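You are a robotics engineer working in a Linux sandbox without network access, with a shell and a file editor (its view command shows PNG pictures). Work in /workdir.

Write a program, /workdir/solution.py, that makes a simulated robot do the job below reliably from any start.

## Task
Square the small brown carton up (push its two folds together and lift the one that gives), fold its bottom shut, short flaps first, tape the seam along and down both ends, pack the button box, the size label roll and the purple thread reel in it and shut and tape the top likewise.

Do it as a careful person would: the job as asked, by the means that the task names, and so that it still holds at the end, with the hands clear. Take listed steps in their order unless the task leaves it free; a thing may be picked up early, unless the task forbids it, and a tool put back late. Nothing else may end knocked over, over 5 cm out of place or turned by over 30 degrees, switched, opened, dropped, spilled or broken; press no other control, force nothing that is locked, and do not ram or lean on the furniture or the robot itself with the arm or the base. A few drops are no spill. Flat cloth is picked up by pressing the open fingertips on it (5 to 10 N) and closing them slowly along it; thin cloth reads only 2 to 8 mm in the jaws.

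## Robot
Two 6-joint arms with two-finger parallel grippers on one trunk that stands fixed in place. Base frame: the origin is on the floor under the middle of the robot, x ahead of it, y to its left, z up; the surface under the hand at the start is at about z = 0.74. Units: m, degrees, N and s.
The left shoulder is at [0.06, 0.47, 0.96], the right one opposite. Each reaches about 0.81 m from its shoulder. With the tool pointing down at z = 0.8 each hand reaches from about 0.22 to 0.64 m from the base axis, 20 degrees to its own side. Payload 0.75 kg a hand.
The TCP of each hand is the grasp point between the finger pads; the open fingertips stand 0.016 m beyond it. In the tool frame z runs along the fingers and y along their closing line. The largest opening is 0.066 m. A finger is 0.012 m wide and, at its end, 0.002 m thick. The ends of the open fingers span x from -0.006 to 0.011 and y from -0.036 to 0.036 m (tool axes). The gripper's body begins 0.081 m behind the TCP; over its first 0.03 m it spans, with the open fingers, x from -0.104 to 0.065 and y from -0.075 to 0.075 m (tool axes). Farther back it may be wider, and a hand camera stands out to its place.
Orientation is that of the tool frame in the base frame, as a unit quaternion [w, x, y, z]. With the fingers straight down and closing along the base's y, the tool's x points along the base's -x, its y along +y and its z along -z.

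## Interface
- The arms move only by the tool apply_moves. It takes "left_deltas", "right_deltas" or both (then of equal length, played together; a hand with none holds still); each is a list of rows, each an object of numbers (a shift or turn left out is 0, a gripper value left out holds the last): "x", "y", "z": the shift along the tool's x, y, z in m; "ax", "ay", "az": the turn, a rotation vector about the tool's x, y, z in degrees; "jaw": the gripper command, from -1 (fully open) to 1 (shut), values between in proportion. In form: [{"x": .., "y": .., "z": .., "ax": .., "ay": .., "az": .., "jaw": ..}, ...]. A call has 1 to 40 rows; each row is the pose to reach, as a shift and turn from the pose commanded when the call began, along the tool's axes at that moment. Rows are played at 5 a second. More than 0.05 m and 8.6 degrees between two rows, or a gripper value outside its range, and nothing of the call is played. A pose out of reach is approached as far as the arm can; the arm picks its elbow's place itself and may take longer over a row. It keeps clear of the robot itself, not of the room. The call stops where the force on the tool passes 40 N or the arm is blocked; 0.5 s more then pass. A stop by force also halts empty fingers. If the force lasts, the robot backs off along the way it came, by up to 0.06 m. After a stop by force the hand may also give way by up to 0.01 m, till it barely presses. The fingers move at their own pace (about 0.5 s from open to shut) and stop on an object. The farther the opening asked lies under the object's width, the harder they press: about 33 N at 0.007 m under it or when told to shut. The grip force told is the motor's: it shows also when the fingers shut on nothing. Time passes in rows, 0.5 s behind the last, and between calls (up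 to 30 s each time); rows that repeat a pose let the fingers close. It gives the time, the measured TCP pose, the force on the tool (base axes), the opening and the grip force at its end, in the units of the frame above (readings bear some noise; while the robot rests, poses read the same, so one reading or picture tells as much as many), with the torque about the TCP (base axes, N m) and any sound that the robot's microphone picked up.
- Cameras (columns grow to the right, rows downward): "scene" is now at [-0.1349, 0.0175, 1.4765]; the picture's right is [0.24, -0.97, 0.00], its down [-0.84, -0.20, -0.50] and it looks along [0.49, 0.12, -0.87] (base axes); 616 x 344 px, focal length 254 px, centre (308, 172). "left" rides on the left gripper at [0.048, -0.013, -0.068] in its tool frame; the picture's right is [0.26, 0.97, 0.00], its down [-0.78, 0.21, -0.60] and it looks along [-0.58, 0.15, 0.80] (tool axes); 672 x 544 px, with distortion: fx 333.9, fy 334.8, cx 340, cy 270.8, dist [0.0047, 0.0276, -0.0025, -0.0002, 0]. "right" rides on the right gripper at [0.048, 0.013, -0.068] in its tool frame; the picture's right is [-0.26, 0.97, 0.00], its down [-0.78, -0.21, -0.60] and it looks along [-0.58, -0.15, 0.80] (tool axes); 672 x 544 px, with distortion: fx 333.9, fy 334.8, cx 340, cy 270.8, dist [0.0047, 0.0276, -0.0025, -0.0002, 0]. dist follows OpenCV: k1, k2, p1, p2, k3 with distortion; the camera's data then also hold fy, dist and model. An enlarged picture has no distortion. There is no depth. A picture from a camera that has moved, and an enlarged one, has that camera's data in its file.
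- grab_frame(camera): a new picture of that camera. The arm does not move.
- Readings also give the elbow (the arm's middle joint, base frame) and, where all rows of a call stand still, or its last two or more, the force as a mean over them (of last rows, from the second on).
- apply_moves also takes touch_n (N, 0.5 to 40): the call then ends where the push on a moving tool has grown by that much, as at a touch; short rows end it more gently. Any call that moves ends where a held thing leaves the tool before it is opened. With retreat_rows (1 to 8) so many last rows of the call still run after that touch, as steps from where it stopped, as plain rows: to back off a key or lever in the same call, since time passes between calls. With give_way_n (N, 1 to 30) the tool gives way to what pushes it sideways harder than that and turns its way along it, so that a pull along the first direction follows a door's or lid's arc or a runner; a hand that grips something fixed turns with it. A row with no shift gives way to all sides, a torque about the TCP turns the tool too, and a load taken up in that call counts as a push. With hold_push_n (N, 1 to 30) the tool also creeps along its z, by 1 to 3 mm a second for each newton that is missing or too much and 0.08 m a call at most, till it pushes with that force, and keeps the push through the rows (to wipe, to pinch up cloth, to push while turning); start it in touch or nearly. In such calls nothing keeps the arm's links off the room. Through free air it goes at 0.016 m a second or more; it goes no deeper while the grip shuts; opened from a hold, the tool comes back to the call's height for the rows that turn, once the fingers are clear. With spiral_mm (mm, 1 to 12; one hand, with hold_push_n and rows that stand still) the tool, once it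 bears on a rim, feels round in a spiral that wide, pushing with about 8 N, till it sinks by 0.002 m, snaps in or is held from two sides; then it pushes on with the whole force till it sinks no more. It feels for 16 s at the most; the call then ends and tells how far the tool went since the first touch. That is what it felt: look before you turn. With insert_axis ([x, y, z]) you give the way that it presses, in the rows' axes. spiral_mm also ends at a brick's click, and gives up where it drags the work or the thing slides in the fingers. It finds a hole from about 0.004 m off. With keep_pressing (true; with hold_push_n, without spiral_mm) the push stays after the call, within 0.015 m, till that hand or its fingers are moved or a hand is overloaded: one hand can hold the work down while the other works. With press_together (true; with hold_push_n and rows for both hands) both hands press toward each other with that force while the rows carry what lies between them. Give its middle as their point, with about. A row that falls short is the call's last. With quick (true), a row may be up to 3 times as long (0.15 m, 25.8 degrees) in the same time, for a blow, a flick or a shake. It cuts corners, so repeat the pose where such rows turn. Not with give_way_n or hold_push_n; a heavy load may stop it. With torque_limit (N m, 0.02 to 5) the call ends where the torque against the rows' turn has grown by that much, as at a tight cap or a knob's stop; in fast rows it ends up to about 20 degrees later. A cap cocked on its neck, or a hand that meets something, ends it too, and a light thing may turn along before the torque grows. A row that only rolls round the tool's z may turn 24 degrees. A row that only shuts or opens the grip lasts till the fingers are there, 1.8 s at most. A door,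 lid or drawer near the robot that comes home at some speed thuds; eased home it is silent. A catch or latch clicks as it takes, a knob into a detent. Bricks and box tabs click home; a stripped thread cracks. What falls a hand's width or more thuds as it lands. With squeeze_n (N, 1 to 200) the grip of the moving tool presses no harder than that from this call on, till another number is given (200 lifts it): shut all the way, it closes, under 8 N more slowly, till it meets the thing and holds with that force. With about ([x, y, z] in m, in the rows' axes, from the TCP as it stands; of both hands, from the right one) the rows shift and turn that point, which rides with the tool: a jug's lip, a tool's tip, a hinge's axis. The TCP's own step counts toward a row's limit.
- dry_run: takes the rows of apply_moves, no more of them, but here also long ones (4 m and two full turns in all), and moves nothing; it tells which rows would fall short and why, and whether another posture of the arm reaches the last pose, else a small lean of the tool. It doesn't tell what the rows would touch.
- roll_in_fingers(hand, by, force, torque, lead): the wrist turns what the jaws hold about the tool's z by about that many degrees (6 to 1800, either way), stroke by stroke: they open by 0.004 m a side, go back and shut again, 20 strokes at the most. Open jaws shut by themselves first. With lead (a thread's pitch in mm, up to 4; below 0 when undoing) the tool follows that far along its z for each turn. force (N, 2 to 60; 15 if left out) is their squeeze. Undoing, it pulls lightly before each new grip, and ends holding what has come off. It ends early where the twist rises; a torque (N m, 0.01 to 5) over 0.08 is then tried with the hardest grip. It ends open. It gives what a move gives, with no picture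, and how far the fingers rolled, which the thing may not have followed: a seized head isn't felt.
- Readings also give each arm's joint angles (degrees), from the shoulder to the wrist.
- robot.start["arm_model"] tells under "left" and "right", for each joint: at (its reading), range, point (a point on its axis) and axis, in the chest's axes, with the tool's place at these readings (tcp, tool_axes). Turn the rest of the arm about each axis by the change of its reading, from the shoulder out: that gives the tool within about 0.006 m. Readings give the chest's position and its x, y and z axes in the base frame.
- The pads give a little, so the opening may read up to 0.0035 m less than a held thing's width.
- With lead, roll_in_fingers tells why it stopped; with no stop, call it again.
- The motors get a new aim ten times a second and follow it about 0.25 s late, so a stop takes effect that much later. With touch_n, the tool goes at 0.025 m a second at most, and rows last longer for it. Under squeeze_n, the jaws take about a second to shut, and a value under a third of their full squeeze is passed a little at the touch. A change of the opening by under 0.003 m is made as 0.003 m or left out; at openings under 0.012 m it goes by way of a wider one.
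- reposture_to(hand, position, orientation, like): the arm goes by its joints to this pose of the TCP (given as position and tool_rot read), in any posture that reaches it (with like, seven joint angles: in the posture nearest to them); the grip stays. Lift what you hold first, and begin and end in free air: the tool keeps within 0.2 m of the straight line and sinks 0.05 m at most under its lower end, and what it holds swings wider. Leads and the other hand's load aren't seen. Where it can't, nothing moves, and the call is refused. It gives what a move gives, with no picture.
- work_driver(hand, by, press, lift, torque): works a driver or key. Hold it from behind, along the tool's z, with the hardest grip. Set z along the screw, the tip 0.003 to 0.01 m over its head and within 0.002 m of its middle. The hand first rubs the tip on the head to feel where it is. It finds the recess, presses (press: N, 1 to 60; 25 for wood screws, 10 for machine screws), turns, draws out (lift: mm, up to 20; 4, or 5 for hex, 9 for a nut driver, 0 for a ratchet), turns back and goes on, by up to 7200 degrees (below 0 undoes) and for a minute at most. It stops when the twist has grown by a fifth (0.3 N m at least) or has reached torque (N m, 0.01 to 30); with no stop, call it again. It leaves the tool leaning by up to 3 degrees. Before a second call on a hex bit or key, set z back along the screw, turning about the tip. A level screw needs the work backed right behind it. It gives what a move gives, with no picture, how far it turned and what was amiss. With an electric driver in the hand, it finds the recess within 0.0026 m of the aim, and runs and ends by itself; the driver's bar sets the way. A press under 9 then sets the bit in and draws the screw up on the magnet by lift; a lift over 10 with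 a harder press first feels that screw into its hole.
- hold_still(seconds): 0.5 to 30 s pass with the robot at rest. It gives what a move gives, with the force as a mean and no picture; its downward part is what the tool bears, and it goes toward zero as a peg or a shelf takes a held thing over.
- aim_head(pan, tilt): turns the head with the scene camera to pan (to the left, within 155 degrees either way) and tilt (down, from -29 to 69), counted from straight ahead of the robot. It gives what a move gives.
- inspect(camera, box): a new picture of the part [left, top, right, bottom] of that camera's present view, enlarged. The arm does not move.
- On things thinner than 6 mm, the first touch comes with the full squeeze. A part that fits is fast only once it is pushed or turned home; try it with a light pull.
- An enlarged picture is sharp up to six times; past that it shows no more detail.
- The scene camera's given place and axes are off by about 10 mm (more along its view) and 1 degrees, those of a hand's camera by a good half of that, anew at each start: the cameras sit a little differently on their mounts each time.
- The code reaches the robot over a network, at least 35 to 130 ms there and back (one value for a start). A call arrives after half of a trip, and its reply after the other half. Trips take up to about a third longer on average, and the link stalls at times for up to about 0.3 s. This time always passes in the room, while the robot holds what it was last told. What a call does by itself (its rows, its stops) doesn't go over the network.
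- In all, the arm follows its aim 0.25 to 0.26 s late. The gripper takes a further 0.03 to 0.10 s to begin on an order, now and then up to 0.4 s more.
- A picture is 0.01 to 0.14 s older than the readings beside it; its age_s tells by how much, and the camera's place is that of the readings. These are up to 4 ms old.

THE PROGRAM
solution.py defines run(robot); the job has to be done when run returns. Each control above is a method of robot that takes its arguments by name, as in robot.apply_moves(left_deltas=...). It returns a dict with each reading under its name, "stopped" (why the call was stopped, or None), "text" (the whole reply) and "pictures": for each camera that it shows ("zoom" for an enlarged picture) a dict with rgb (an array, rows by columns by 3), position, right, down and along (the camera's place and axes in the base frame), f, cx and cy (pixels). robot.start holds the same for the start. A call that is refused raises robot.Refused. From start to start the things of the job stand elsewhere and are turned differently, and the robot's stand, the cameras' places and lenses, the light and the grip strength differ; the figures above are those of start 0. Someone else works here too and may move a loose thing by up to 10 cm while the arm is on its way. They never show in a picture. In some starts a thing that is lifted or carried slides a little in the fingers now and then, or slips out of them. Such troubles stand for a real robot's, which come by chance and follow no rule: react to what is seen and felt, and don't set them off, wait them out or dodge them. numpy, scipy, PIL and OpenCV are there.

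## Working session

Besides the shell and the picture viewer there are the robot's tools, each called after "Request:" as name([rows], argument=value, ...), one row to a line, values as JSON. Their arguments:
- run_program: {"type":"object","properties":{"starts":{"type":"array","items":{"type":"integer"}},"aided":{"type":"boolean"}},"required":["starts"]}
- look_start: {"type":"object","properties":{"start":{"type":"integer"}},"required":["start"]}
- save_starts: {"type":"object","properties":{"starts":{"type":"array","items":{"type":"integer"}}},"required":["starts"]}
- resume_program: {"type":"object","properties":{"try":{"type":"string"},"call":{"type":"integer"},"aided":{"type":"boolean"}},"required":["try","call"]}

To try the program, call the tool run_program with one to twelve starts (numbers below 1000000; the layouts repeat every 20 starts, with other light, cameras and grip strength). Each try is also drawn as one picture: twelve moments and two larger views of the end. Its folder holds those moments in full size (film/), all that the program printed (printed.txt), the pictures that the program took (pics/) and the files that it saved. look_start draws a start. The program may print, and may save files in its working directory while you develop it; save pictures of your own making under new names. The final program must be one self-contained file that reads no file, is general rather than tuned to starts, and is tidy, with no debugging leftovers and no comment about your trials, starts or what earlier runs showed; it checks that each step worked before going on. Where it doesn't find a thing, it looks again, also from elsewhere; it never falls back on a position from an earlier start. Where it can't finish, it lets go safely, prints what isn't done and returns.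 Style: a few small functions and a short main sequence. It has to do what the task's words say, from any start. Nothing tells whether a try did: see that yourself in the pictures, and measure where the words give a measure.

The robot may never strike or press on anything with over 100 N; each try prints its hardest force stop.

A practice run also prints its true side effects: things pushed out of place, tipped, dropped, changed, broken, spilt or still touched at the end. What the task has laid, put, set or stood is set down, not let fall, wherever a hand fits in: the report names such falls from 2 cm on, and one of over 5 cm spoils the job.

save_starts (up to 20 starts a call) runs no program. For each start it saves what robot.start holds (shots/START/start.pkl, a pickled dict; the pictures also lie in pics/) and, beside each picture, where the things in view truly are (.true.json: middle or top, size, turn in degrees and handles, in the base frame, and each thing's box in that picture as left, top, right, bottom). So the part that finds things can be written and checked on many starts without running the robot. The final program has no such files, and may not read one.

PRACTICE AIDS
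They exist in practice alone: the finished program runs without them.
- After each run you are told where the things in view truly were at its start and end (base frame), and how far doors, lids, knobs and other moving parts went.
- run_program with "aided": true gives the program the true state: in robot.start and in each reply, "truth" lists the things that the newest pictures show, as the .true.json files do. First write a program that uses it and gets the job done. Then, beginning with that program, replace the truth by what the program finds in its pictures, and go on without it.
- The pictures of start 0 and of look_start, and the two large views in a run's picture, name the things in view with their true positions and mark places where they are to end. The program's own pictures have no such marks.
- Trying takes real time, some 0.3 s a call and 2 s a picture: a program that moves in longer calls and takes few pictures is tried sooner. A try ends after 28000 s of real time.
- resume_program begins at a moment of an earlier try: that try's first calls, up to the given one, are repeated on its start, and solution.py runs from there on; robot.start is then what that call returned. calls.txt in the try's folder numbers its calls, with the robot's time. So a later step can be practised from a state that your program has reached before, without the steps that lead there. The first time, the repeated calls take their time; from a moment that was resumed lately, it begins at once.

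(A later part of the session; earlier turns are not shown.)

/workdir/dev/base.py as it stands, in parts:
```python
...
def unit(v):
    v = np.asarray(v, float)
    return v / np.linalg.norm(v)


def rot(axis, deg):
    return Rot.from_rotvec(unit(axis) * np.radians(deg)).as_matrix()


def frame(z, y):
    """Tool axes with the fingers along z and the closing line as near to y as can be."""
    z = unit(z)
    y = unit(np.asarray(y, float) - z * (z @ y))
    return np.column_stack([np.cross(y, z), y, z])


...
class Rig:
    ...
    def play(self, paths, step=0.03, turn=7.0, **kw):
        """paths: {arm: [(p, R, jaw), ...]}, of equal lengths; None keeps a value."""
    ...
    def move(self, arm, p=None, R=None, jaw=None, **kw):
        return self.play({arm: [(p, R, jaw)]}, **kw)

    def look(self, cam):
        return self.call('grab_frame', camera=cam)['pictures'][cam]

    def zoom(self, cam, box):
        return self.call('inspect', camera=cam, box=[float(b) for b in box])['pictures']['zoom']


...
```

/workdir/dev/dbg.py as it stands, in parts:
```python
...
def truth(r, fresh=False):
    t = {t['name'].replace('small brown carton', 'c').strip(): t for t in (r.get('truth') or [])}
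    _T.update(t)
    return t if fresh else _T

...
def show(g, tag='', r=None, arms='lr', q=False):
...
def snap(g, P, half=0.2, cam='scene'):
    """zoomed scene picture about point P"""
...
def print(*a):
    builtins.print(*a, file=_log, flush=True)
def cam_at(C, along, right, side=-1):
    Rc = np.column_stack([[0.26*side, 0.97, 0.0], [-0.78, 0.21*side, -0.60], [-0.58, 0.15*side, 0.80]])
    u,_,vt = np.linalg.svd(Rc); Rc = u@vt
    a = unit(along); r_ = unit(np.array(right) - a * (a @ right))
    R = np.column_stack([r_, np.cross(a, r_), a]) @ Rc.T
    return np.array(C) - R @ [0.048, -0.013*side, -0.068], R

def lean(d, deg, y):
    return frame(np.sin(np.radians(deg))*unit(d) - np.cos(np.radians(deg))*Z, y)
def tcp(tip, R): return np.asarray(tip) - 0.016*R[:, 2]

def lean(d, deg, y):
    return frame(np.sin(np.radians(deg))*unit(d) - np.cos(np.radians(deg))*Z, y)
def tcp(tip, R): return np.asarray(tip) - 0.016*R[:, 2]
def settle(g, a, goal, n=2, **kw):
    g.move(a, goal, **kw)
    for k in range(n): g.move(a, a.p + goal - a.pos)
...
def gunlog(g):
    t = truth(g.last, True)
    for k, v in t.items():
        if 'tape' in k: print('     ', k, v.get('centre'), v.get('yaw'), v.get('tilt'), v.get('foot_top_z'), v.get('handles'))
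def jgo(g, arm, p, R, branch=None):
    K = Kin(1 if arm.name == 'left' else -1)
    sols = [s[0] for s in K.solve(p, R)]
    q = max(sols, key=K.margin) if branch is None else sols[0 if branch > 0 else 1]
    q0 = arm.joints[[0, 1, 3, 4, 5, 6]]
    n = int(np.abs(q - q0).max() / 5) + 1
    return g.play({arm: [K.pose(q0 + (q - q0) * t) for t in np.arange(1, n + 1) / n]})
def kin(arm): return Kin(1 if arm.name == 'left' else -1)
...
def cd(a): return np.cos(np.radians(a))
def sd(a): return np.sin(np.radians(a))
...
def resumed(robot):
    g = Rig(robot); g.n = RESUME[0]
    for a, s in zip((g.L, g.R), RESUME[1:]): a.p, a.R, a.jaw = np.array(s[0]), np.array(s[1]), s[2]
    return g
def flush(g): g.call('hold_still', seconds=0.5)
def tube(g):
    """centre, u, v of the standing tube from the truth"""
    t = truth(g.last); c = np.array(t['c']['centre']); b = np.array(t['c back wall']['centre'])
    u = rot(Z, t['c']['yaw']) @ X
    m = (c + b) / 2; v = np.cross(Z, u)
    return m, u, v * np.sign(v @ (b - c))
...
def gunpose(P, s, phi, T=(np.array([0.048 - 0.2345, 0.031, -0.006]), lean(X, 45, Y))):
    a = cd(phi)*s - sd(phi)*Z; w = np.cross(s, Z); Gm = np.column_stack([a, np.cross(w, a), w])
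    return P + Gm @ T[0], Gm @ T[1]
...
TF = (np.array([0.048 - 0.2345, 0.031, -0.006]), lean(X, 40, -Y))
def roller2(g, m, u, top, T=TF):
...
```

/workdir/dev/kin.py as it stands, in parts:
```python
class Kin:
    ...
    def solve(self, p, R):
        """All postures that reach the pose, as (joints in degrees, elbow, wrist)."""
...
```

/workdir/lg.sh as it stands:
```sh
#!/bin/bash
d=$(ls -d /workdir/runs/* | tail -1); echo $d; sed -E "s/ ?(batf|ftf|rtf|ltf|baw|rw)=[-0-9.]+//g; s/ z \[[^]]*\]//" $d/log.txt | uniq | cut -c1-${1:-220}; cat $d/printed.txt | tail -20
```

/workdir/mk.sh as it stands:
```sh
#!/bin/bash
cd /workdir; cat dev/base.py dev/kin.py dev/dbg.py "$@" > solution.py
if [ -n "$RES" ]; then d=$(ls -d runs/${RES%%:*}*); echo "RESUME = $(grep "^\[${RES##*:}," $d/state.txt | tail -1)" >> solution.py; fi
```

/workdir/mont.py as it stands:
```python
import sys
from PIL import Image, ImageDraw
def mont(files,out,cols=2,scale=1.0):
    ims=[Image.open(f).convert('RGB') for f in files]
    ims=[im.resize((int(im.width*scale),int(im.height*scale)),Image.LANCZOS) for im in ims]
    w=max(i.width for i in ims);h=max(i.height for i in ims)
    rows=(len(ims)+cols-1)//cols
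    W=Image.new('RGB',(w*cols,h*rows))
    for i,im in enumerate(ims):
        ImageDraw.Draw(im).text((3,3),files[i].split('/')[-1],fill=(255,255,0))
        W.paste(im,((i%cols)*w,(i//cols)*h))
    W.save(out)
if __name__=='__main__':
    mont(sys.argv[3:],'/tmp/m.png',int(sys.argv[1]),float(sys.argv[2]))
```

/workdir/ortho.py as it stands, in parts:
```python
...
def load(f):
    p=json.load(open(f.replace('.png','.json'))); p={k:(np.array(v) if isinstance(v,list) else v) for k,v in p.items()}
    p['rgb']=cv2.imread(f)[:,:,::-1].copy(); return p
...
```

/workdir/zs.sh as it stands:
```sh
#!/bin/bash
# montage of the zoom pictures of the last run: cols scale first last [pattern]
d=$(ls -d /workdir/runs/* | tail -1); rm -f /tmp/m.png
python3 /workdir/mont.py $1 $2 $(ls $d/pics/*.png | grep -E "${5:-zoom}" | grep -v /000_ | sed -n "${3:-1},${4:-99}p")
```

View /tmp/m.png

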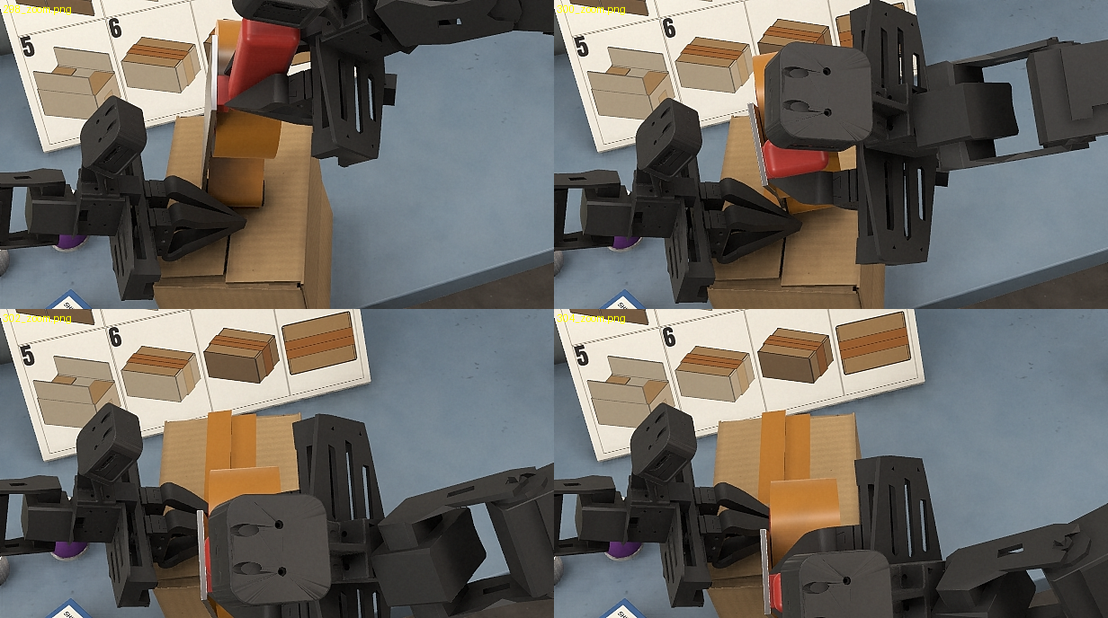

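```bash
cd /workdir; cat > dev/e27.py <<'EOF'

def run(robot):
    g = resumed(robot)
    P = [0.38, -0.17, 0.9]; snap(g, P, 0.3)
    m, u, v = tube(g); top = m[2] + 0.05
    off = np.array([-0.0055, -0.021, 0.0127])
    def go(tag, *pts, step=0.005, **kw):
        m, u1, v1 = tube(g); c = m + 0.05*Z
        g.play({g.R: [gunpose(c + s*u1 + z*Z + off, u, ph, TF) for s, z, ph in pts]}, step=step, **kw); show(g, tag, arms='r'); snap(g, P, 0.25); return roller2(g, m, u1, top)
    go('relax', (0.032, 0.003, 72))
    g.move(g.L, g.L.pos + 0.015*Z, step=0.005); show(g, 'lift', arms='l'); snap(g, P, 0.25)
    m, u, v = tube(g)
    RL = g.L.R; tl = tcp(m - 0.04*u + 0.047*v + 0.053*Z, RL)
    g.move(g.L, jaw=-1); settle(g, g.L, tl + 0.015*Z, 2, step=0.01); show(g, 'side', arms='l'); snap(g, P, 0.25)
    g.move(g.L, g.L.p - 0.05*Z, step=0.005); show(g, 'hold', arms='l'); snap(g, P, 0.25)
    go('top', (-0.05, 0.003, 70))
    go('top', (-0.10, 0.003, 60))
    go('over', (-0.125, 0.003, 50), step=0.003)
    go('down', (-0.115, -0.03, 45), step=0.003)
    go('down', (-0.10, -0.055, 45), step=0.003)
    go('tilt', (-0.105, -0.055, 58), turn=2)
    go('tilt', (-0.105, -0.055, 70), turn=2)
    go('tilt', (-0.11, -0.055, 82), turn=2)
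    go('away', (-0.15, -0.045, 82))
    go('away', (-0.16, 0.03, 82))
    g.move(g.R, g.R.p + [0, -0.15, 0.03]); snap(g, P, 0.2)
    flush(g)
EOF
RES=040:242 ./mk.sh dev/e27.py && python3 fake.py 040 242
```

```text
ok 36 calls
```

Request:
resume_program(try="040_start6", call=242, aided=true)

```text
start 6: the program ran to its end; ended at 561 s after 36 calls; force stops 0; side effects: parcel back bottom is still touched; parcel gun is still touched; picture: runs/041_start6/film.png
truly, at the start (base frame, m): small brown carton middle [0.477, -0.115, 0.742], turned -90.0 degrees; button box middle [0.369, 0.05, 0.756], turned -152.0 degrees; small brown carton inside top [0.435, -0.115, 0.808], turned -90.0 degrees; size label roll middle [0.498, 0.131, 0.755], turned 73.0 degrees; purple thread reel middle [0.507, 0.04, 0.769], turned -40.0 degrees; small brown carton left bottom flap middle [0.4, -0.085, 0.748], turned to 0.0 degrees (shut 90.0, open 0.0); small brown carton front bottom flap middle [0.396, -0.115, 0.742], turned to 0.0 degrees (shut 90.0, open 0.0); small brown carton back bottom flap middle [0.396, -0.245, 0.75], turned to 0.0 degrees (shut 90.0, open 0.0); green thumb knob middle [0.449, 0.21, 0.757], turned -90.0 degrees; small brown carton left wall middle [0.477, -0.085, 0.748], turned to 2.0 degrees (shut 90.0, open 0.0); blue thumb knob middle [0.501, 0.21, 0.757], turned -90.0 degrees; tension spring middle [0.449, 0.26, 0.757], turned -90.0 degrees; small brown carton back wall middle [0.477, -0.245, 0.75], turned to 178.0 degrees (shut 90.0, open 0.0); tension spring middle [0.501, 0.26, 0.757], turned -90.0 degrees; yellow thumb knob middle [0.553, 0.21, 0.757], turned -90.0 degrees; spring peg board middle [0.527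, 0.235, 0.747], turned -90.0 degrees
truly, at the end (base frame, m): small brown carton middle [0.402, -0.235, 0.854], turned 2.0 degrees; button box middle [0.369, 0.05, 0.756], turned -152.0 degrees; small brown carton inside top [0.399, -0.168, 0.896], turned 2.0 degrees; size label roll middle [0.498, 0.131, 0.755], turned 73.0 degrees; purple thread reel middle [0.507, 0.04, 0.769], turned -40.0 degrees; small brown carton left bottom flap middle [0.338, -0.172, 0.897], turned to 92.7 degrees (shut 90.0, open 0.0); small brown carton back bottom flap middle [0.404, -0.134, 0.903], turned to 88.5 degrees (shut 90.0, open 0.0); red tape gun middle [0.264, -0.349, 1.104], turned 15.0 degrees; small brown carton back wall middle [0.402, -0.101, 0.854], turned to 92.8 degrees (shut 90.0, open 0.0); small brown carton left wall middle [0.305, -0.171, 0.854], turned to 87.2 degrees (shut 90.0, open 0.0); small brown carton front bottom flap middle [0.4, -0.201, 0.902], turned to 90.3 degrees (shut 90.0, open 0.0); small brown carton right bottom flap middle [0.466, -0.164, 0.898], turned to 89.9 degrees (shut 90.0, open 0.0); small brown carton left top flap middle [0.305, -0.171, 0.776], turned to 0.0 degrees (shut 90.0, open 0.0); small brown carton back top flap middle [0.402, -0.101, 0.773], turned to -0.4 degrees (shut 90.0, open 0.0); small brown carton right wall middle [0.499, -0.164, 0.854], turned to 87.2 degrees (shut 90.0, open 0.0); green thumb knob middle [0.449, 0.21, 0.757], turned -90.0 degrees
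truly, parts that move: small brown carton left bottom flap turns from 90 (shut) to 0 (open) degrees: 0 at the start, 0 to 92.8 on the way, 92.7 at the end; small brown carton front bottom flap turns from 90 (shut) to 0 (open) degrees: 0 at the start, 0 to 90.5 on the way, 90.3 at the end; small brown carton back bottom flap turns from 90 (shut) to 0 (open) degrees: 0 at the start, 0 to 88.5 on the way, 88.5 at the end; small brown carton left wall turns from 90 (shut) to 0 (open) degrees: 2 at the start, 2 to 87.2 on the way, 87.2 at the end; small brown carton back wall turns from 90 (shut) to 0 (open) degrees: 178 at the start, 92.8 to 178 on the way, 92.8 at the end; small brown carton right bottom flap turns from 90 (shut) to 0 (open) degrees: 89.3 at the start, 89.3 to 90.9 on the way, 89.9 at the end; small brown carton right wall turns from 90 (shut) to 0 (open) degrees: 87 at the start, 87 to 87.2 on the way, 87.2 at the end; small brown carton left top flap turns from 90 (shut) to 0 (open) degrees: 0 at the start, 0 to 0 on the way, 0 at the end
```

```bash
cd /workdir; ./lg.sh 200; ./zs.sh 4 0.45
```

```text
/workdir/runs/041_start6
     carton [0.353, -0.23, 0.854] yaw -8.0 tilt 90;babof=86.6 fbof=90.5 lbof=92.7 lw=87.2 rbof=90.9
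#245 relax |R 364 -183 1109 e 0 -4 2 F -5 -3 -1 w22
     carton [0.353, -0.229, 0.854] yaw -8.0 tilt 90;babof=87.9 fbof=90.5 lbof=92.7 lw=87.2 rbof=90.9
     roller read [ 34 -25  19] true [54 -2 14] pitch 65 []
#247 lift |L 338 -167 920 e 2 3 -13 F -1 2 -4 w0
     carton [0.353, -0.228, 0.854] yaw -8.0 tilt 90;babof=88.0 fbof=90.4 lbof=92.7 lw=87.2 rbof=90.7
#252 side |L 332 -94 926 e -4 1 -12 F 0 -2 -6 w66
     carton [0.353, -0.225, 0.854] yaw -8.0 tilt 90;babof=87.9 fbof=90.4 lbof=92.7 lw=87.2 rbof=90.6
#254 hold |L 336 -101 918 e 0 -6 30 F -3 4 13 w66 r -3 -1 0
     carton [0.353, -0.225, 0.854] yaw -8.0 tilt 90;babof=87.9 fbof=90.4 lbof=92.7 lw=87.2 rbof=90.6
#256 top |R 281 -166 1107 e 4 -3 2 F 6 2 5 w22
    heard: rip, rip, rip
     carton [0.353, -0.225, 0.854] yaw -8.0 tilt 90;babof=88.2 fbof=90.4 lbof=92.7 lw=87.2 rbof=90.6
     roller read [-44 -25  18] true [-29  -2  13] pitch 64 []
#258 top |R 199 -153 1095 e 3 -2 -2 F 4 4 3 w22
    heard: rip, rip
     carton [0.353, -0.225, 0.854] yaw -8.0 tilt 90;babof=88.4 fbof=90.4 lbof=92.7 lw=87.2 rbof=90.3
     roller read [-95 -24  16] true [-85   0  14] pitch 55 []
#260 over |R 142 -147 1078 e 0 -3 -4 F 2 0 0 w21
     carton [0.353, -0.226, 0.854] yaw -8.0 tilt 90;babof=88.4 fbof=90.4 lbof=92.7 lw=87.2 rbof=90.0
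     roller read [-127  -26   11] true [-125   -4    6] pitch 49 []
#262 down |R 138 -146 1036 e 0 -3 -4 F 3 0 1 w21
     carton [0.353, -0.226, 0.854] yaw -8.0 tilt 90;babof=88.5 fbof=90.3 lbof=92.7 lw=87.2 rbof=90.0
     roller read [-118  -25  -23] true [-116   -6  -29] pitch 44 []
#264 down |R 145 -146 1012 e -8 0 -3 F -6 -1 2 w21
     carton [0.354, -0.226, 0.854] yaw -8.0 tilt 90;babof=88.5 fbof=90.3 lbof=92.7 lw=87.2 rbof=90.0
     roller read [-113  -21  -47] true [-115    1  -56] pitch 46 []
#266 tilt |R 178 -152 1025 e -7 -1 -12 F -6 1 -5 w21
    heard: snap
     carton [0.361, -0.23, 0.854] yaw -6.0 tilt 90;babof=88.5 fbof=90.3 lbof=92.7 lw=87.2 rbof=89.9
     roller read [-116  -26  -54] true [-120   -5  -64] pitch 59 []
#268 tilt |R 216 -164 1041 e -11 0 -7 F -9 -2 -4 w21
     carton [0.38, -0.233, 0.854] yaw -1.0 tilt 90;babof=88.5 fbof=90.3 lbof=92.7 lw=87.2 rbof=89.9
     roller read [-122  -24  -49] true [-121   -9  -58] pitch 71 []
#270 tilt |R 260 -174 1052 e -14 6 2 F -11 0 3 w21
     carton [0.402, -0.234, 0.854] yaw 2.0 tilt 90;babof=88.5 fbof=90.3 lbof=92.7 lw=87.2 rbof=90.0
     roller read [-133  -14  -41] true [-133   -2  -52] pitch 83 []
#272 away |R 253 -190 1054 e 1 -1 -7 F 6 5 -3 w21
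     carton [0.402, -0.235, 0.854] yaw 2.0 tilt 90;babof=88.5 fbof=90.3 lbof=92.7 lw=87.2 rbof=90.0
     roller read [-156  -25  -39] true [-153  -15  -50] pitch 82 []
#274 away |R 242 -192 1121 e 0 -3 -15 F 2 0 -10 w21
     carton [0.402, -0.235, 0.854] yaw 2.0 tilt 90;babof=88.5 fbof=90.3 lbof=92.7 lw=87.2 rbof=89.9
     roller read [-170  -29   28] true [-166  -18   17] pitch 82 []
     carton [0.402, -0.235, 0.854] yaw 2.0 tilt 90;babof=88.5 fbof=90.3 lbof=92.7 lw=87.2 rbof=89.9
```

View /tmp/m.png

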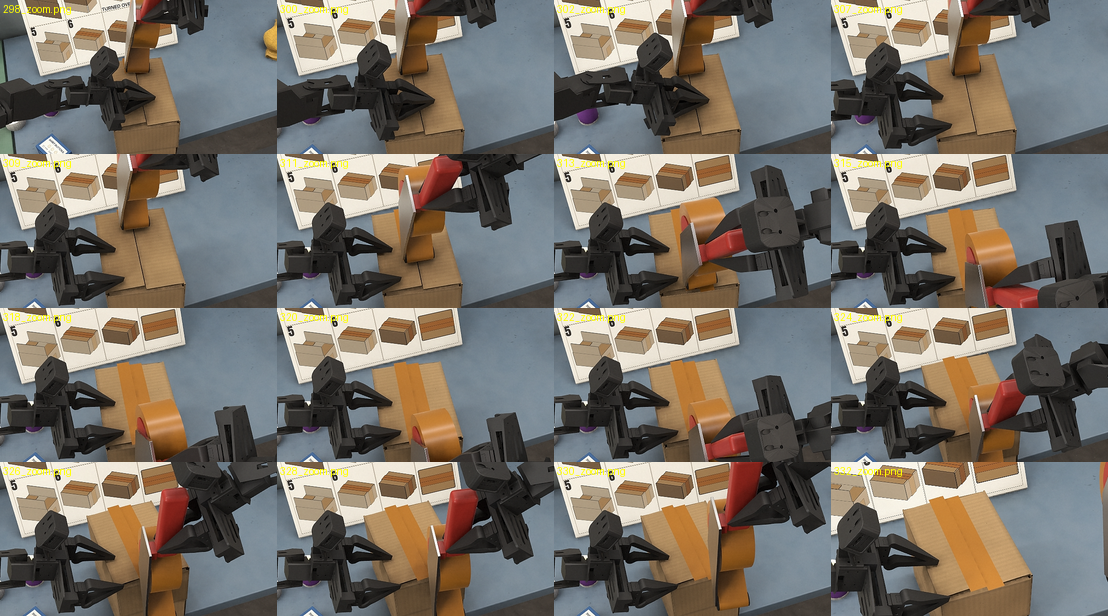

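```bash
cd /workdir && python3 -c "
from PIL import Image
import glob
a=Image.open(sorted(glob.glob('runs/041_start6/pics/*zoom.png'))[-1]); print(a.size)
f=Image.open('runs/041_start6/film.png').crop((0,640,1280,1000))
b=Image.open('runs/041_start6/film/11_561s.png') if 0 else Image.open(sorted(glob.glob('runs/041_start6/film/*'))[-1]); print(b.size)
o=Image.new('RGB',(1280,700)); o.paste(a,(0,0)); o.paste(f,(0,340)); o.paste(b.resize((616,344)),(640,0)); o.save('/tmp/m.png')"
```

```text
(616, 344)
(640, 400)
```

View /tmp/m.png

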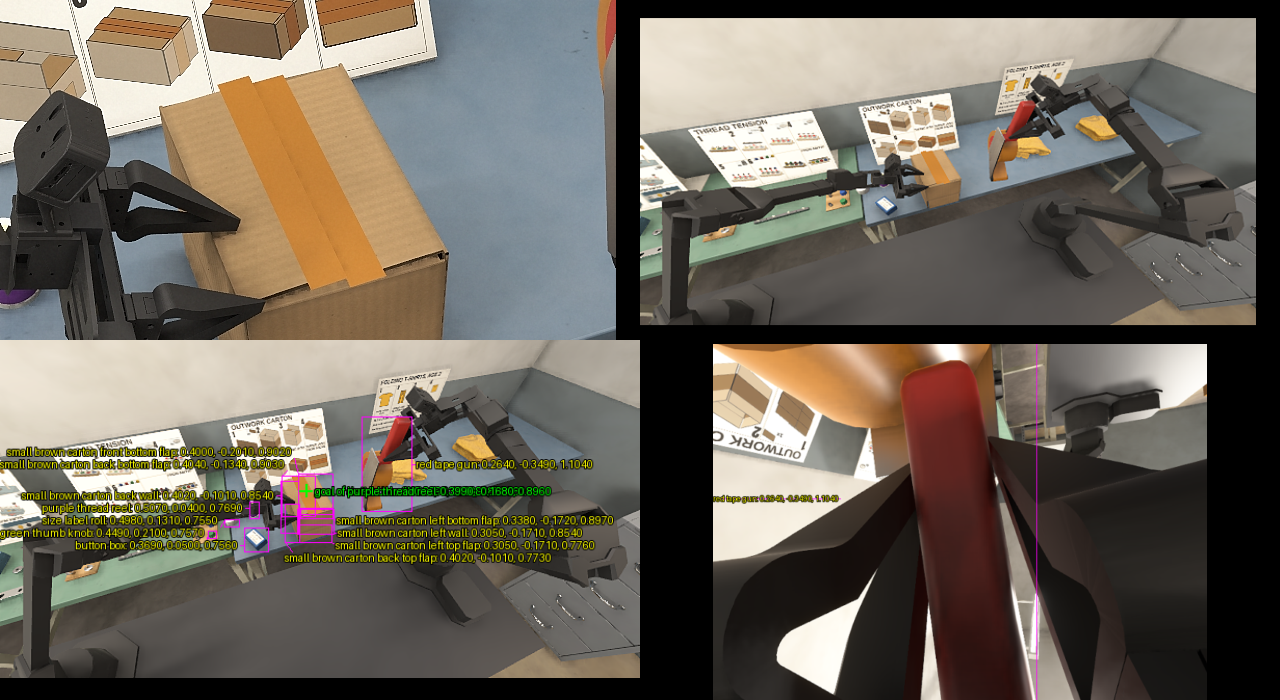

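```bash
cd /workdir; cat > dev/e28.py <<'EOF'

def run(robot):
    g = resumed(robot)
    P = [0.36, -0.17, 0.88]; snap(g, P, 0.3)
    m, u, v = tube(g); top = m[2] + 0.05; u = rot(Z, -8) @ X
    off = np.array([-0.0055, -0.021, 0.0127])
    def go(tag, *pts, step=0.005, **kw):
        m, u1, v1 = tube(g); c = m + 0.05*Z
        g.play({g.R: [gunpose(c + s*u1 + z*Z + off, u, ph, TF) for s, z, ph in pts]}, step=step, **kw); show(g, tag, arms='r'); snap(g, P, 0.2); return roller2(g, m, u1, top)
    g.move(g.L, g.L.p - 0.012*Z, step=0.005); show(g, 'hold', arms='l')
    go('over', (-0.110, 0.0, 45), step=0.003)
    go('corner', (-0.108, -0.012, 40), (-0.098, -0.02, 36), step=0.003)
    go('down', (-0.096, -0.035, 35))
    go('down', (-0.096, -0.055, 35))
    go('tilt', (-0.103, -0.055, 46), turn=2)
    go('tilt', (-0.108, -0.055, 54), turn=2)
    go('tilt', (-0.112, -0.055, 62), turn=2)
    go('away', (-0.15, -0.045, 62))
    go('away', (-0.16, 0.03, 62))
    g.move(g.R, g.R.p + [0, -0.15, 0.03]); snap(g, P, 0.2)
    g.move(g.L, g.L.pos + 0.08*Z, step=0.01)
    p, R = cam_at([0.56, -0.05, 1.0], unit(np.array([0.45, -0.17, 0.87]) - [0.56, -0.05, 1.0]), [-0.7, 0.7, 0], 1)
    print(kin(g.L).solve(p, R)[:1])
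    R = frame(unit([0.55, -0.75, -0.3]), [-0.8, -0.6, 0]) 
    R = R @ rot(Z, 90) if (R @ rot(Z, 90))[0, 0] > 0 else R @ rot(Z, -90)
    p = np.array([0.53, -0.04, 0.93]); jgo(g, g.L, p, R); g.look('left'); snap(g, P, 0.3)
    flush(g)
EOF
RES=041:258 ./mk.sh dev/e28.py && python3 fake.py 041 258
```

```text
ok 29 calls
```

Request:
resume_program(try="041_start6", call=258, aided=true)

```text
start 6: the program ran to its end; ended at 575 s after 29 calls; force stops 0; side effects: parcel gun is still touched; picture: runs/042_start6/film.png
truly, at the start (base frame, m): small brown carton middle [0.477, -0.115, 0.742], turned -90.0 degrees; button box middle [0.369, 0.05, 0.756], turned -152.0 degrees; small brown carton inside top [0.435, -0.115, 0.808], turned -90.0 degrees; size label roll middle [0.498, 0.131, 0.755], turned 73.0 degrees; purple thread reel middle [0.507, 0.04, 0.769], turned -40.0 degrees; small brown carton left bottom flap middle [0.4, -0.085, 0.748], turned to 0.0 degrees (shut 90.0, open 0.0); small brown carton front bottom flap middle [0.396, -0.115, 0.742], turned to 0.0 degrees (shut 90.0, open 0.0); small brown carton back bottom flap middle [0.396, -0.245, 0.75], turned to 0.0 degrees (shut 90.0, open 0.0); green thumb knob middle [0.449, 0.21, 0.757], turned -90.0 degrees; small brown carton left wall middle [0.477, -0.085, 0.748], turned to 2.0 degrees (shut 90.0, open 0.0); blue thumb knob middle [0.501, 0.21, 0.757], turned -90.0 degrees; tension spring middle [0.449, 0.26, 0.757], turned -90.0 degrees; small brown carton back wall middle [0.477, -0.245, 0.75], turned to 178.0 degrees (shut 90.0, open 0.0); tension spring middle [0.501, 0.26, 0.757], turned -90.0 degrees; yellow thumb knob middle [0.553, 0.21, 0.757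], turned -90.0 degrees; spring peg board middle [0.527, 0.235, 0.747], turned -90.0 degrees
truly, at the end (base frame, m): small brown carton middle [0.366, -0.227, 0.854], turned -3.0 degrees; button box middle [0.369, 0.05, 0.756], turned -152.0 degrees; small brown carton inside top [0.37, -0.16, 0.896], turned -3.0 degrees; size label roll middle [0.498, 0.131, 0.755], turned 73.0 degrees; purple thread reel middle [0.507, 0.04, 0.769], turned -40.0 degrees; red tape gun middle [0.186, -0.316, 1.111], turned -10.0 degrees; small brown carton right bottom flap middle [0.436, -0.162, 0.898], turned to 89.8 degrees (shut 90.0, open 0.0); small brown carton right wall middle [0.469, -0.166, 0.854], turned to 87.2 degrees (shut 90.0, open 0.0); small brown carton back bottom flap middle [0.378, -0.127, 0.903], turned to 88.9 degrees (shut 90.0, open 0.0); small brown carton back wall middle [0.379, -0.094, 0.854], turned to 92.8 degrees (shut 90.0, open 0.0); small brown carton front bottom flap middle [0.368, -0.194, 0.902], turned to 90.2 degrees (shut 90.0, open 0.0); small brown carton back top flap middle [0.379, -0.094, 0.773], turned to -0.1 degrees (shut 90.0, open 0.0); small brown carton left bottom flap middle [0.309, -0.158, 0.897], turned to 92.7 degrees (shut 90.0, open 0.0); carton leaflet middle [0.736, -0.16, 0.873], turned -90.0 degrees; small brown carton left wall middle [0.276, -0.155, 0.854], turned to 87.2 degrees (shut 90.0, open 0.0); small brown carton front top flap middle [0.366, -0.226, 0.773], turned to 1.5 degrees (shut 90.0, open 0.0)
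truly, parts that move: small brown carton left bottom flap turns from 90 (shut) to 0 (open) degrees: 0 at the start, 0 to 92.7 on the way, 92.7 at the end; small brown carton front bottom flap turns from 90 (shut) to 0 (open) degrees: 0 at the start, 0 to 90.5 on the way, 90.2 at the end; small brown carton back bottom flap turns from 90 (shut) to 0 (open) degrees: 0 at the start, 0 to 88.9 on the way, 88.9 at the end; small brown carton left wall turns from 90 (shut) to 0 (open) degrees: 2 at the start, 2 to 87.2 on the way, 87.2 at the end; small brown carton back wall turns from 90 (shut) to 0 (open) degrees: 178 at the start, 92.8 to 178 on the way, 92.8 at the end; small brown carton right wall turns from 90 (shut) to 0 (open) degrees: 87.2 at the start, 87.2 to 87.2 on the way, 87.2 at the end; small brown carton left top flap turns from 90 (shut) to 0 (open) degrees: 0 at the start, 0 to 0 on the way, 0 at the end; small brown carton front top flap turns from 90 (shut) to 0 (open) degrees: 4.4 at the start, 0.4 to 4.4 on the way, 1.5 at the end
```

```bash
cd /workdir; ./lg.sh 200; d=$(ls -d runs/* | tail -1); python3 mont.py 2 0.8 $(ls $d/pics/*zoom.png | tail -2 | head -1) $(ls $d/pics/*left.png | tail -1)
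```

```text
/workdir/runs/042_start6
     carton [0.353, -0.225, 0.854] yaw -8.0 tilt 90;babof=88.4 fbof=90.4 lbof=92.7 lw=87.2
#261 hold |L 338 -103 917 e 2 -8 41 F -3 4 17 w66 r -5 -1 0
#262 over |R 143 -146 1066 e 0 -3 -4 F 2 0 0 w21
     carton [0.353, -0.226, 0.854] yaw -8.0 tilt 90;babof=88.5 fbof=90.3 lbof=92.7 lw=87.2 rbof=90.0
     roller read [-113  -26    8] true [-110   -5    3] pitch 44 []
#264 corner |R 123 -139 1035 e -10 4 4 F -6 1 6 w21
    heard: rip
     carton [0.357, -0.226, 0.854] yaw -7.0 tilt 90;babof=88.6 fbof=90.3 lbof=92.7 lw=87.2 rbof=90.0
     roller read [-110  -12   -3] true [-109   -6   -8] pitch 35 []
#266 down |R 128 -145 1012 e -6 0 -2 F -6 -1 2 w21
     carton [0.365, -0.226, 0.854] yaw -3.0 tilt 90;babof=88.7 fbof=90.3 lbof=92.7 lw=87.2 rbof=90.0
     roller read [-107  -20  -27] true [-108  -17  -34] pitch 36 []
#268 down |R 129 -149 992 e -8 1 -2 F -7 0 3 w21
     carton [0.365, -0.226, 0.854] yaw -3.0 tilt 90;babof=88.7 fbof=90.3 lbof=92.7 lw=87.2 rbof=89.9
     roller read [-111  -17  -46] true [-113  -13  -55] pitch 37 []
#270 tilt |R 156 -158 1005 e -3 -4 -12 F -3 2 -10 w21
     carton [0.366, -0.227, 0.854] yaw -3.0 tilt 90;babof=88.8 fbof=90.3 lbof=92.7 lw=87.2 rbof=89.9
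     roller read [-110  -29  -54] true [-114  -25  -64] pitch 47 []
#272 tilt |R 174 -162 1017 e -3 -4 -13 F -2 1 -8 w21
     carton [0.366, -0.227, 0.854] yaw -3.0 tilt 90;babof=88.8 fbof=90.3 lbof=92.7 lw=87.2 rbof=89.9
     roller read [-115  -30  -55] true [-119  -25  -64] pitch 55 []
#274 tilt |R 189 -163 1030 e -7 -2 -11 F -4 2 -7 w21
     carton [0.366, -0.227, 0.854] yaw -3.0 tilt 90;babof=88.8 fbof=90.2 lbof=92.7 lw=87.2 rbof=89.9
     roller read [-124  -26  -54] true [-127  -22  -62] pitch 63 []
#276 away |R 160 -164 1036 e 1 -5 -15 F 4 0 -10 w21
     carton [0.366, -0.227, 0.854] yaw -3.0 tilt 90;babof=88.8 fbof=90.2 lbof=92.7 lw=87.2 rbof=89.9
     roller read [-153  -33  -47] true [-157  -30  -55] pitch 63 []
#278 away |R 149 -161 1110 e 0 -3 -16 F 1 1 -10 w21
     carton [0.366, -0.227, 0.854] yaw -3.0 tilt 90;babof=88.9 fbof=90.2 lbof=92.7 lw=87.2 rbof=89.8
     roller read [-165  -31   27] true [-167  -26   20] pitch 62 []
     carton [0.366, -0.227, 0.854] yaw -3.0 tilt 90;babof=88.9 fbof=90.2 lbof=92.7 lw=87.2 rbof=89.8
[]
     carton [0.366, -0.227, 0.854] yaw -3.0 tilt 90;babof=88.9 fbof=90.2 lbof=92.7 lw=87.2 rbof=89.8
```

View /tmp/m.png

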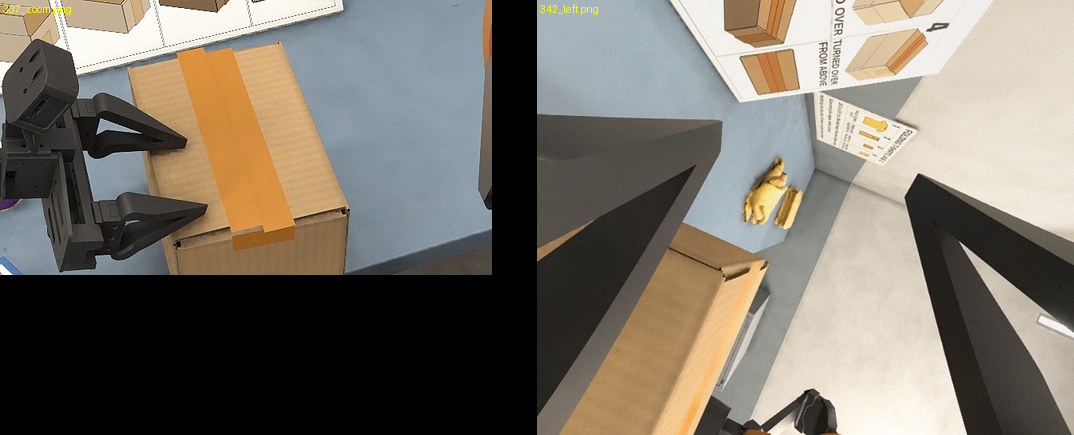

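```bash
cd /workdir && cat > heard.py <<'EOF'
import pickle, sys, glob
for run in sys.argv[1:]:
    f = open(glob.glob('/workdir/runs/%s*/reads.pkl' % run)[0], 'rb'); prev = None
    while True:
        try: x = pickle.load(f)
        except EOFError: break
        t = x[1].get('text', '')
        h = [l for l in t.split('\n') if 'heard' in l]
        if h and t != prev: print(run, x[0], h)
        prev = t
EOF
python3 heard.py 039 040 041 042; python3 - <<'EOF'
import pickle
f=open('/workdir/runs/042_start6/reads.pkl','rb')
while True:
    try: x=pickle.load(f)
    except EOFError: break
print([k for k in x[2]]); print(x[2]['red tape gun']); print(x[1].keys())
EOF
./zs.sh 3 0.6 2 10
```

```text
039 238 ['heard: rip']
039 240 ['heard: rip']
039 242 ['heard: rip']
040 240 ['heard: rip']
040 242 ['heard: rip, rip']
040 245 ['heard: rip']
040 249 ['heard: snap']
041 242 ['heard: rip']
041 256 ['heard: rip, rip, rip']
041 258 ['heard: rip, rip']
041 266 ['heard: snap']
042 258 ['heard: rip, rip']
042 264 ['heard: rip']
042 280 ['heard: snap']
['c', 'button box', 'c inside', 'size label roll', 'purple thread reel', 'c back bottom flap', 'c left bottom flap', 'c back wall', 'red tape gun', 'c front bottom flap', 'c left wall', 'c back top flap', 'c right wall', 'c left top flap', 'c front top flap', 'c right top flap', 'green thumb knob', 'blue thumb knob', 'c right bottom flap', 'carton leaflet']
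{'name': 'red tape gun', 'centre': [0.186, -0.315, 1.111], 'size': [0.307, 0.125, 0.058], 'yaw': -10.0, 'tilt': 89, 'foot_top_z': [0.946, 1.277], 'handles': [[0.128, -0.306, 1.186]]}
dict_keys(['stopped', 'text', 'clock', 'left_position', 'left_tool_rot', 'left_ft_force', 'left_ft_torque', 'left_width', 'left_gripper_force', 'left_joint angles', 'left_elbow', 'right_position', 'right_tool_rot', 'right_ft_force', 'right_ft_torque', 'right_width', 'right_gripper_force', 'right_joint angles', 'right_elbow', "left joints allow a turn about the tool's z of", 'chest position', 'chest axes', 'head pan, tilt', 'truth'])
```

View /tmp/m.png

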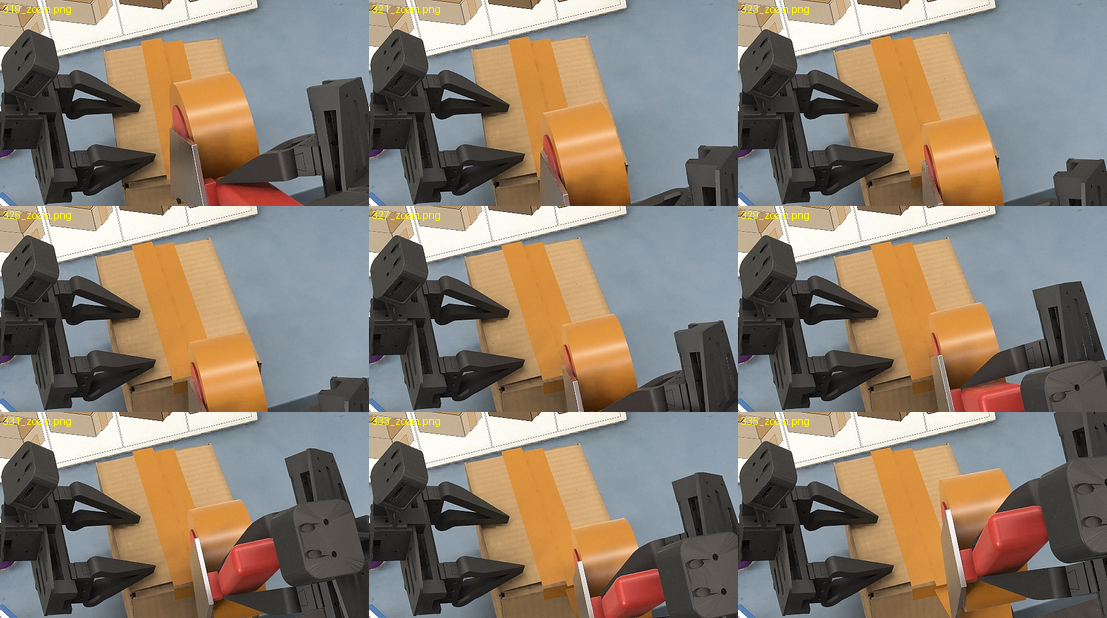

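```bash
cd /workdir; cat >> dev/dbg.py <<'EOF'
def tube(g):
    t = truth(g.last); c = np.array(t['c']['centre']); b = np.array(t['c back wall']['centre']); th = t['c left wall']['now']
    u = rot(Z, t['c']['yaw']) @ X; v = np.cross(Z, u); v = v * np.sign(v @ (b - c))
    return c + 0.0663*(cd(th)*u + sd(th)*v), u, v
EOF
cat > dev/e28.py <<'EOF'

def run(robot):
    g = resumed(robot)
    P = [0.36, -0.17, 0.88]; snap(g, P, 0.3)
    m, u, v = tube(g); top = m[2] + 0.05; u = rot(Z, -8) @ X; c = m + 0.05*Z
    off = np.array([-0.0085, -0.018, 0.0127])
    def go(tag, *pts, step=0.005, **kw):
        g.play({g.R: [gunpose(c + s*u + z*Z + off, u, ph, TF) for s, z, ph in pts]}, step=step, **kw); show(g, tag); snap(g, P, 0.2); m, u1, v1 = tube(g); return roller2(g, m, u1, top)
    go('edge', (-0.102, 0.003, 40), step=0.003)
    g.move(g.L, g.L.pos + 0.02*Z, step=0.005); RL = g.L.R; tl = tcp(m + 0.035*u - 0.01*v + 0.053*Z, RL)
    g.move(g.L, g.L.p + 0.07*u); settle(g, g.L, tl + 0.015*Z, 1, step=0.01); g.move(g.L, g.L.p - 0.06*Z, step=0.005); show(g, 'hold', arms='l')
    go('over', (-0.108, -0.005, 38), step=0.003)
    go('corner', (-0.104, -0.016, 36), (-0.088, -0.022, 35), step=0.003)
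    go('down', (-0.082, -0.035, 35))
    go('down', (-0.082, -0.055, 35))
    go('off', (-0.112, -0.055, 35))
    go('on', (-0.115, -0.08, 45))
    go('tilt', (-0.115, -0.08, 58), turn=2)
    go('tilt', (-0.118, -0.08, 70), turn=2)
    go('away', (-0.15, -0.06, 62), (-0.16, 0.05, 62))
    g.move(g.R, g.R.p + [0.15, -0.2, 0.03]); show(g, 'aside', arms='r'); g.move(g.L, g.L.pos + 0.06*Z, step=0.01); g.move(g.L, g.L.p + [0, 0.15, 0.03]); snap(g, P, 0.2)
    G = rot(Z, 10); H = np.array([0.526, -0.456, 0.769]) + G @ [-0.0935, -0.018, 0]
    R0 = G @ TF[1]; p0 = H + G @ [0.048, 0, -0.006]
    jgo(g, g.R, p0 + 0.25*Z, R0, 1); g.move(g.R, p0 + 0.05*Z, step=0.015); show(g, 'above', arms='r', q=True); snap(g, p0, 0.25); gunlog(g)
    g.move(g.R, p0 + 0.0*Z, step=0.005); show(g, 'down', arms='r'); gunlog(g); g.play({g.R: [(None, None, j) for j in np.linspace(0.3, -1, 6)]}); g.move(g.R, g.R.p + 0.15*Z, step=0.015); gunlog(g)
    m, u, v = tube(g)
    R = lean(-u, 10, -np.cross(Z, -u)); R = R if R[:, 0] @ u > 0 else R @ rot(Z, 180)
    jgo(g, g.R, m + 0.17*u + 0.18*Z, R); g.move(g.R, g.R.p - 0.11*Z); g.look('right'); g.move(g.R, g.R.p + 0.11*Z)
    flush(g)
EOF
RES=041:258 ./mk.sh dev/e28.py && python3 fake.py 041 258
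```

```text
Traceback (most recent call last):
  File "/workdir/fake.py", line 49, in <module>
    r = Robot(); S['run'](r); print('ok', r.n, 'calls')
                 ~~~~~~~~^^^
  File "/workdir/solution.py", line 403, in run
    jgo(g, g.R, m + 0.17*u + 0.18*Z, R); g.move(g.R, g.R.p - 0.11*Z); g.look('right'); g.move(g.R, g.R.p + 0.11*Z)
    ~~~^^^^^^^^^^^^^^^^^^^^^^^^^^^^^^^^
  File "/workdir/solution.py", line 257, in jgo
    q = max(sols, key=K.margin) if branch is None else sols[0 if branch > 0 else 1]
        ~~~^^^^^^^^^^^^^^^^^^^^
ValueError: max() iterable argument is empty
```

```bash
cd /workdir && python3 - <<'EOF'
s=open('dev/e28.py').read()
s=s.replace("R = lean(-u, 10, -np.cross(Z, -u))","R = lean(u, 5, -np.cross(Z, -u))").replace("m + 0.17*u + 0.18*Z, R); g.move(g.R, g.R.p - 0.11*Z); g.look('right'); g.move(g.R, g.R.p + 0.11*Z)","m + 0.15*u + 0.12*Z, R); g.move(g.R, g.R.p - 0.04*Z); g.look('right'); g.move(g.R, g.R.p + 0.04*Z)")
s=s.replace("    m, u, v = tube(g)\n    R = lean","    m, u, v = tube(g); g.move(g.R, g.R.p + 0.1*Z)\n    R = lean")
open('dev/e28.py','w').write(s)
EOF
RES=041:258 ./mk.sh dev/e28.py && python3 fake.py 041 258
```

```text
ok 46 calls
```

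Request:
resume_program(try="041_start6", call=258, aided=true)

```text
start 6: the program ran to its end; ended at 620 s after 46 calls; force stops 0; side effects: none; picture: runs/043_start6/film.png
truly, at the start (base frame, m): small brown carton middle [0.477, -0.115, 0.742], turned -90.0 degrees; button box middle [0.369, 0.05, 0.756], turned -152.0 degrees; small brown carton inside top [0.435, -0.115, 0.808], turned -90.0 degrees; size label roll middle [0.498, 0.131, 0.755], turned 73.0 degrees; purple thread reel middle [0.507, 0.04, 0.769], turned -40.0 degrees; small brown carton left bottom flap middle [0.4, -0.085, 0.748], turned to 0.0 degrees (shut 90.0, open 0.0); small brown carton front bottom flap middle [0.396, -0.115, 0.742], turned to 0.0 degrees (shut 90.0, open 0.0); small brown carton back bottom flap middle [0.396, -0.245, 0.75], turned to 0.0 degrees (shut 90.0, open 0.0); green thumb knob middle [0.449, 0.21, 0.757], turned -90.0 degrees; small brown carton left wall middle [0.477, -0.085, 0.748], turned to 2.0 degrees (shut 90.0, open 0.0); blue thumb knob middle [0.501, 0.21, 0.757], turned -90.0 degrees; tension spring middle [0.449, 0.26, 0.757], turned -90.0 degrees; small brown carton back wall middle [0.477, -0.245, 0.75], turned to 178.0 degrees (shut 90.0, open 0.0); tension spring middle [0.501, 0.26, 0.757], turned -90.0 degrees; yellow thumb knob middle [0.553, 0.21, 0.757], turned -90.0 degrees; spring peg board middle [0.527, 0.235, 0.747], turned -90.0 degrees
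truly, at the end (base frame, m): small brown carton middle [0.363, -0.231, 0.854], turned -7.0 degrees; button box middle [0.369, 0.05, 0.756], turned -152.0 degrees; small brown carton inside top [0.372, -0.164, 0.896], turned -7.0 degrees; size label roll middle [0.498, 0.131, 0.755], turned 73.0 degrees; purple thread reel middle [0.507, 0.04, 0.769], turned -40.0 degrees; small brown carton right bottom flap middle [0.438, -0.171, 0.898], turned to 90.6 degrees (shut 90.0, open 0.0); small brown carton right wall middle [0.471, -0.177, 0.854], turned to 87.2 degrees (shut 90.0, open 0.0); small brown carton back bottom flap middle [0.382, -0.132, 0.903], turned to 89.2 degrees (shut 90.0, open 0.0); small brown carton back wall middle [0.386, -0.099, 0.854], turned to 92.8 degrees (shut 90.0, open 0.0); small brown carton front bottom flap middle [0.367, -0.198, 0.902], turned to 90.4 degrees (shut 90.0, open 0.0); small brown carton left bottom flap middle [0.311, -0.158, 0.897], turned to 92.7 degrees (shut 90.0, open 0.0); small brown carton right top flap middle [0.471, -0.177, 0.777], turned to -0.9 degrees (shut 90.0, open 0.0); small brown carton left wall middle [0.279, -0.153, 0.854], turned to 87.2 degrees (shut 90.0, open 0.0); carton leaflet middle [0.736, -0.16, 0.873], turned -90.0 degrees; small brown carton front top flap middle [0.363, -0.229, 0.773], turned to 1.9 degrees (shut 90.0, open 0.0); small brown carton left top flap middle [0.279, -0.153, 0.777], turned to 0.0 degrees (shut 90.0, open 0.0)
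truly, parts that move: small brown carton left bottom flap turns from 90 (shut) to 0 (open) degrees: 0 at the start, 0 to 92.7 on the way, 92.7 at the end; small brown carton front bottom flap turns from 90 (shut) to 0 (open) degrees: 0 at the start, 0 to 90.4 on the way, 90.4 at the end; small brown carton back bottom flap turns from 90 (shut) to 0 (open) degrees: 0 at the start, 0 to 89.2 on the way, 89.2 at the end; small brown carton left wall turns from 90 (shut) to 0 (open) degrees: 2 at the start, 2 to 87.2 on the way, 87.2 at the end; small brown carton back wall turns from 90 (shut) to 0 (open) degrees: 178 at the start, 92.8 to 178 on the way, 92.8 at the end; small brown carton left top flap turns from 90 (shut) to 0 (open) degrees: 0 at the start, 0 to 0 on the way, 0 at the end; small brown carton back top flap turns from 90 (shut) to 0 (open) degrees: 3.2 at the start, -3.3 to 3.2 on the way, 1.4 at the end; small brown carton front top flap turns from 90 (shut) to 0 (open) degrees: 0.5 at the start, 0.5 to 1.9 on the way, 1.9 at the end
```

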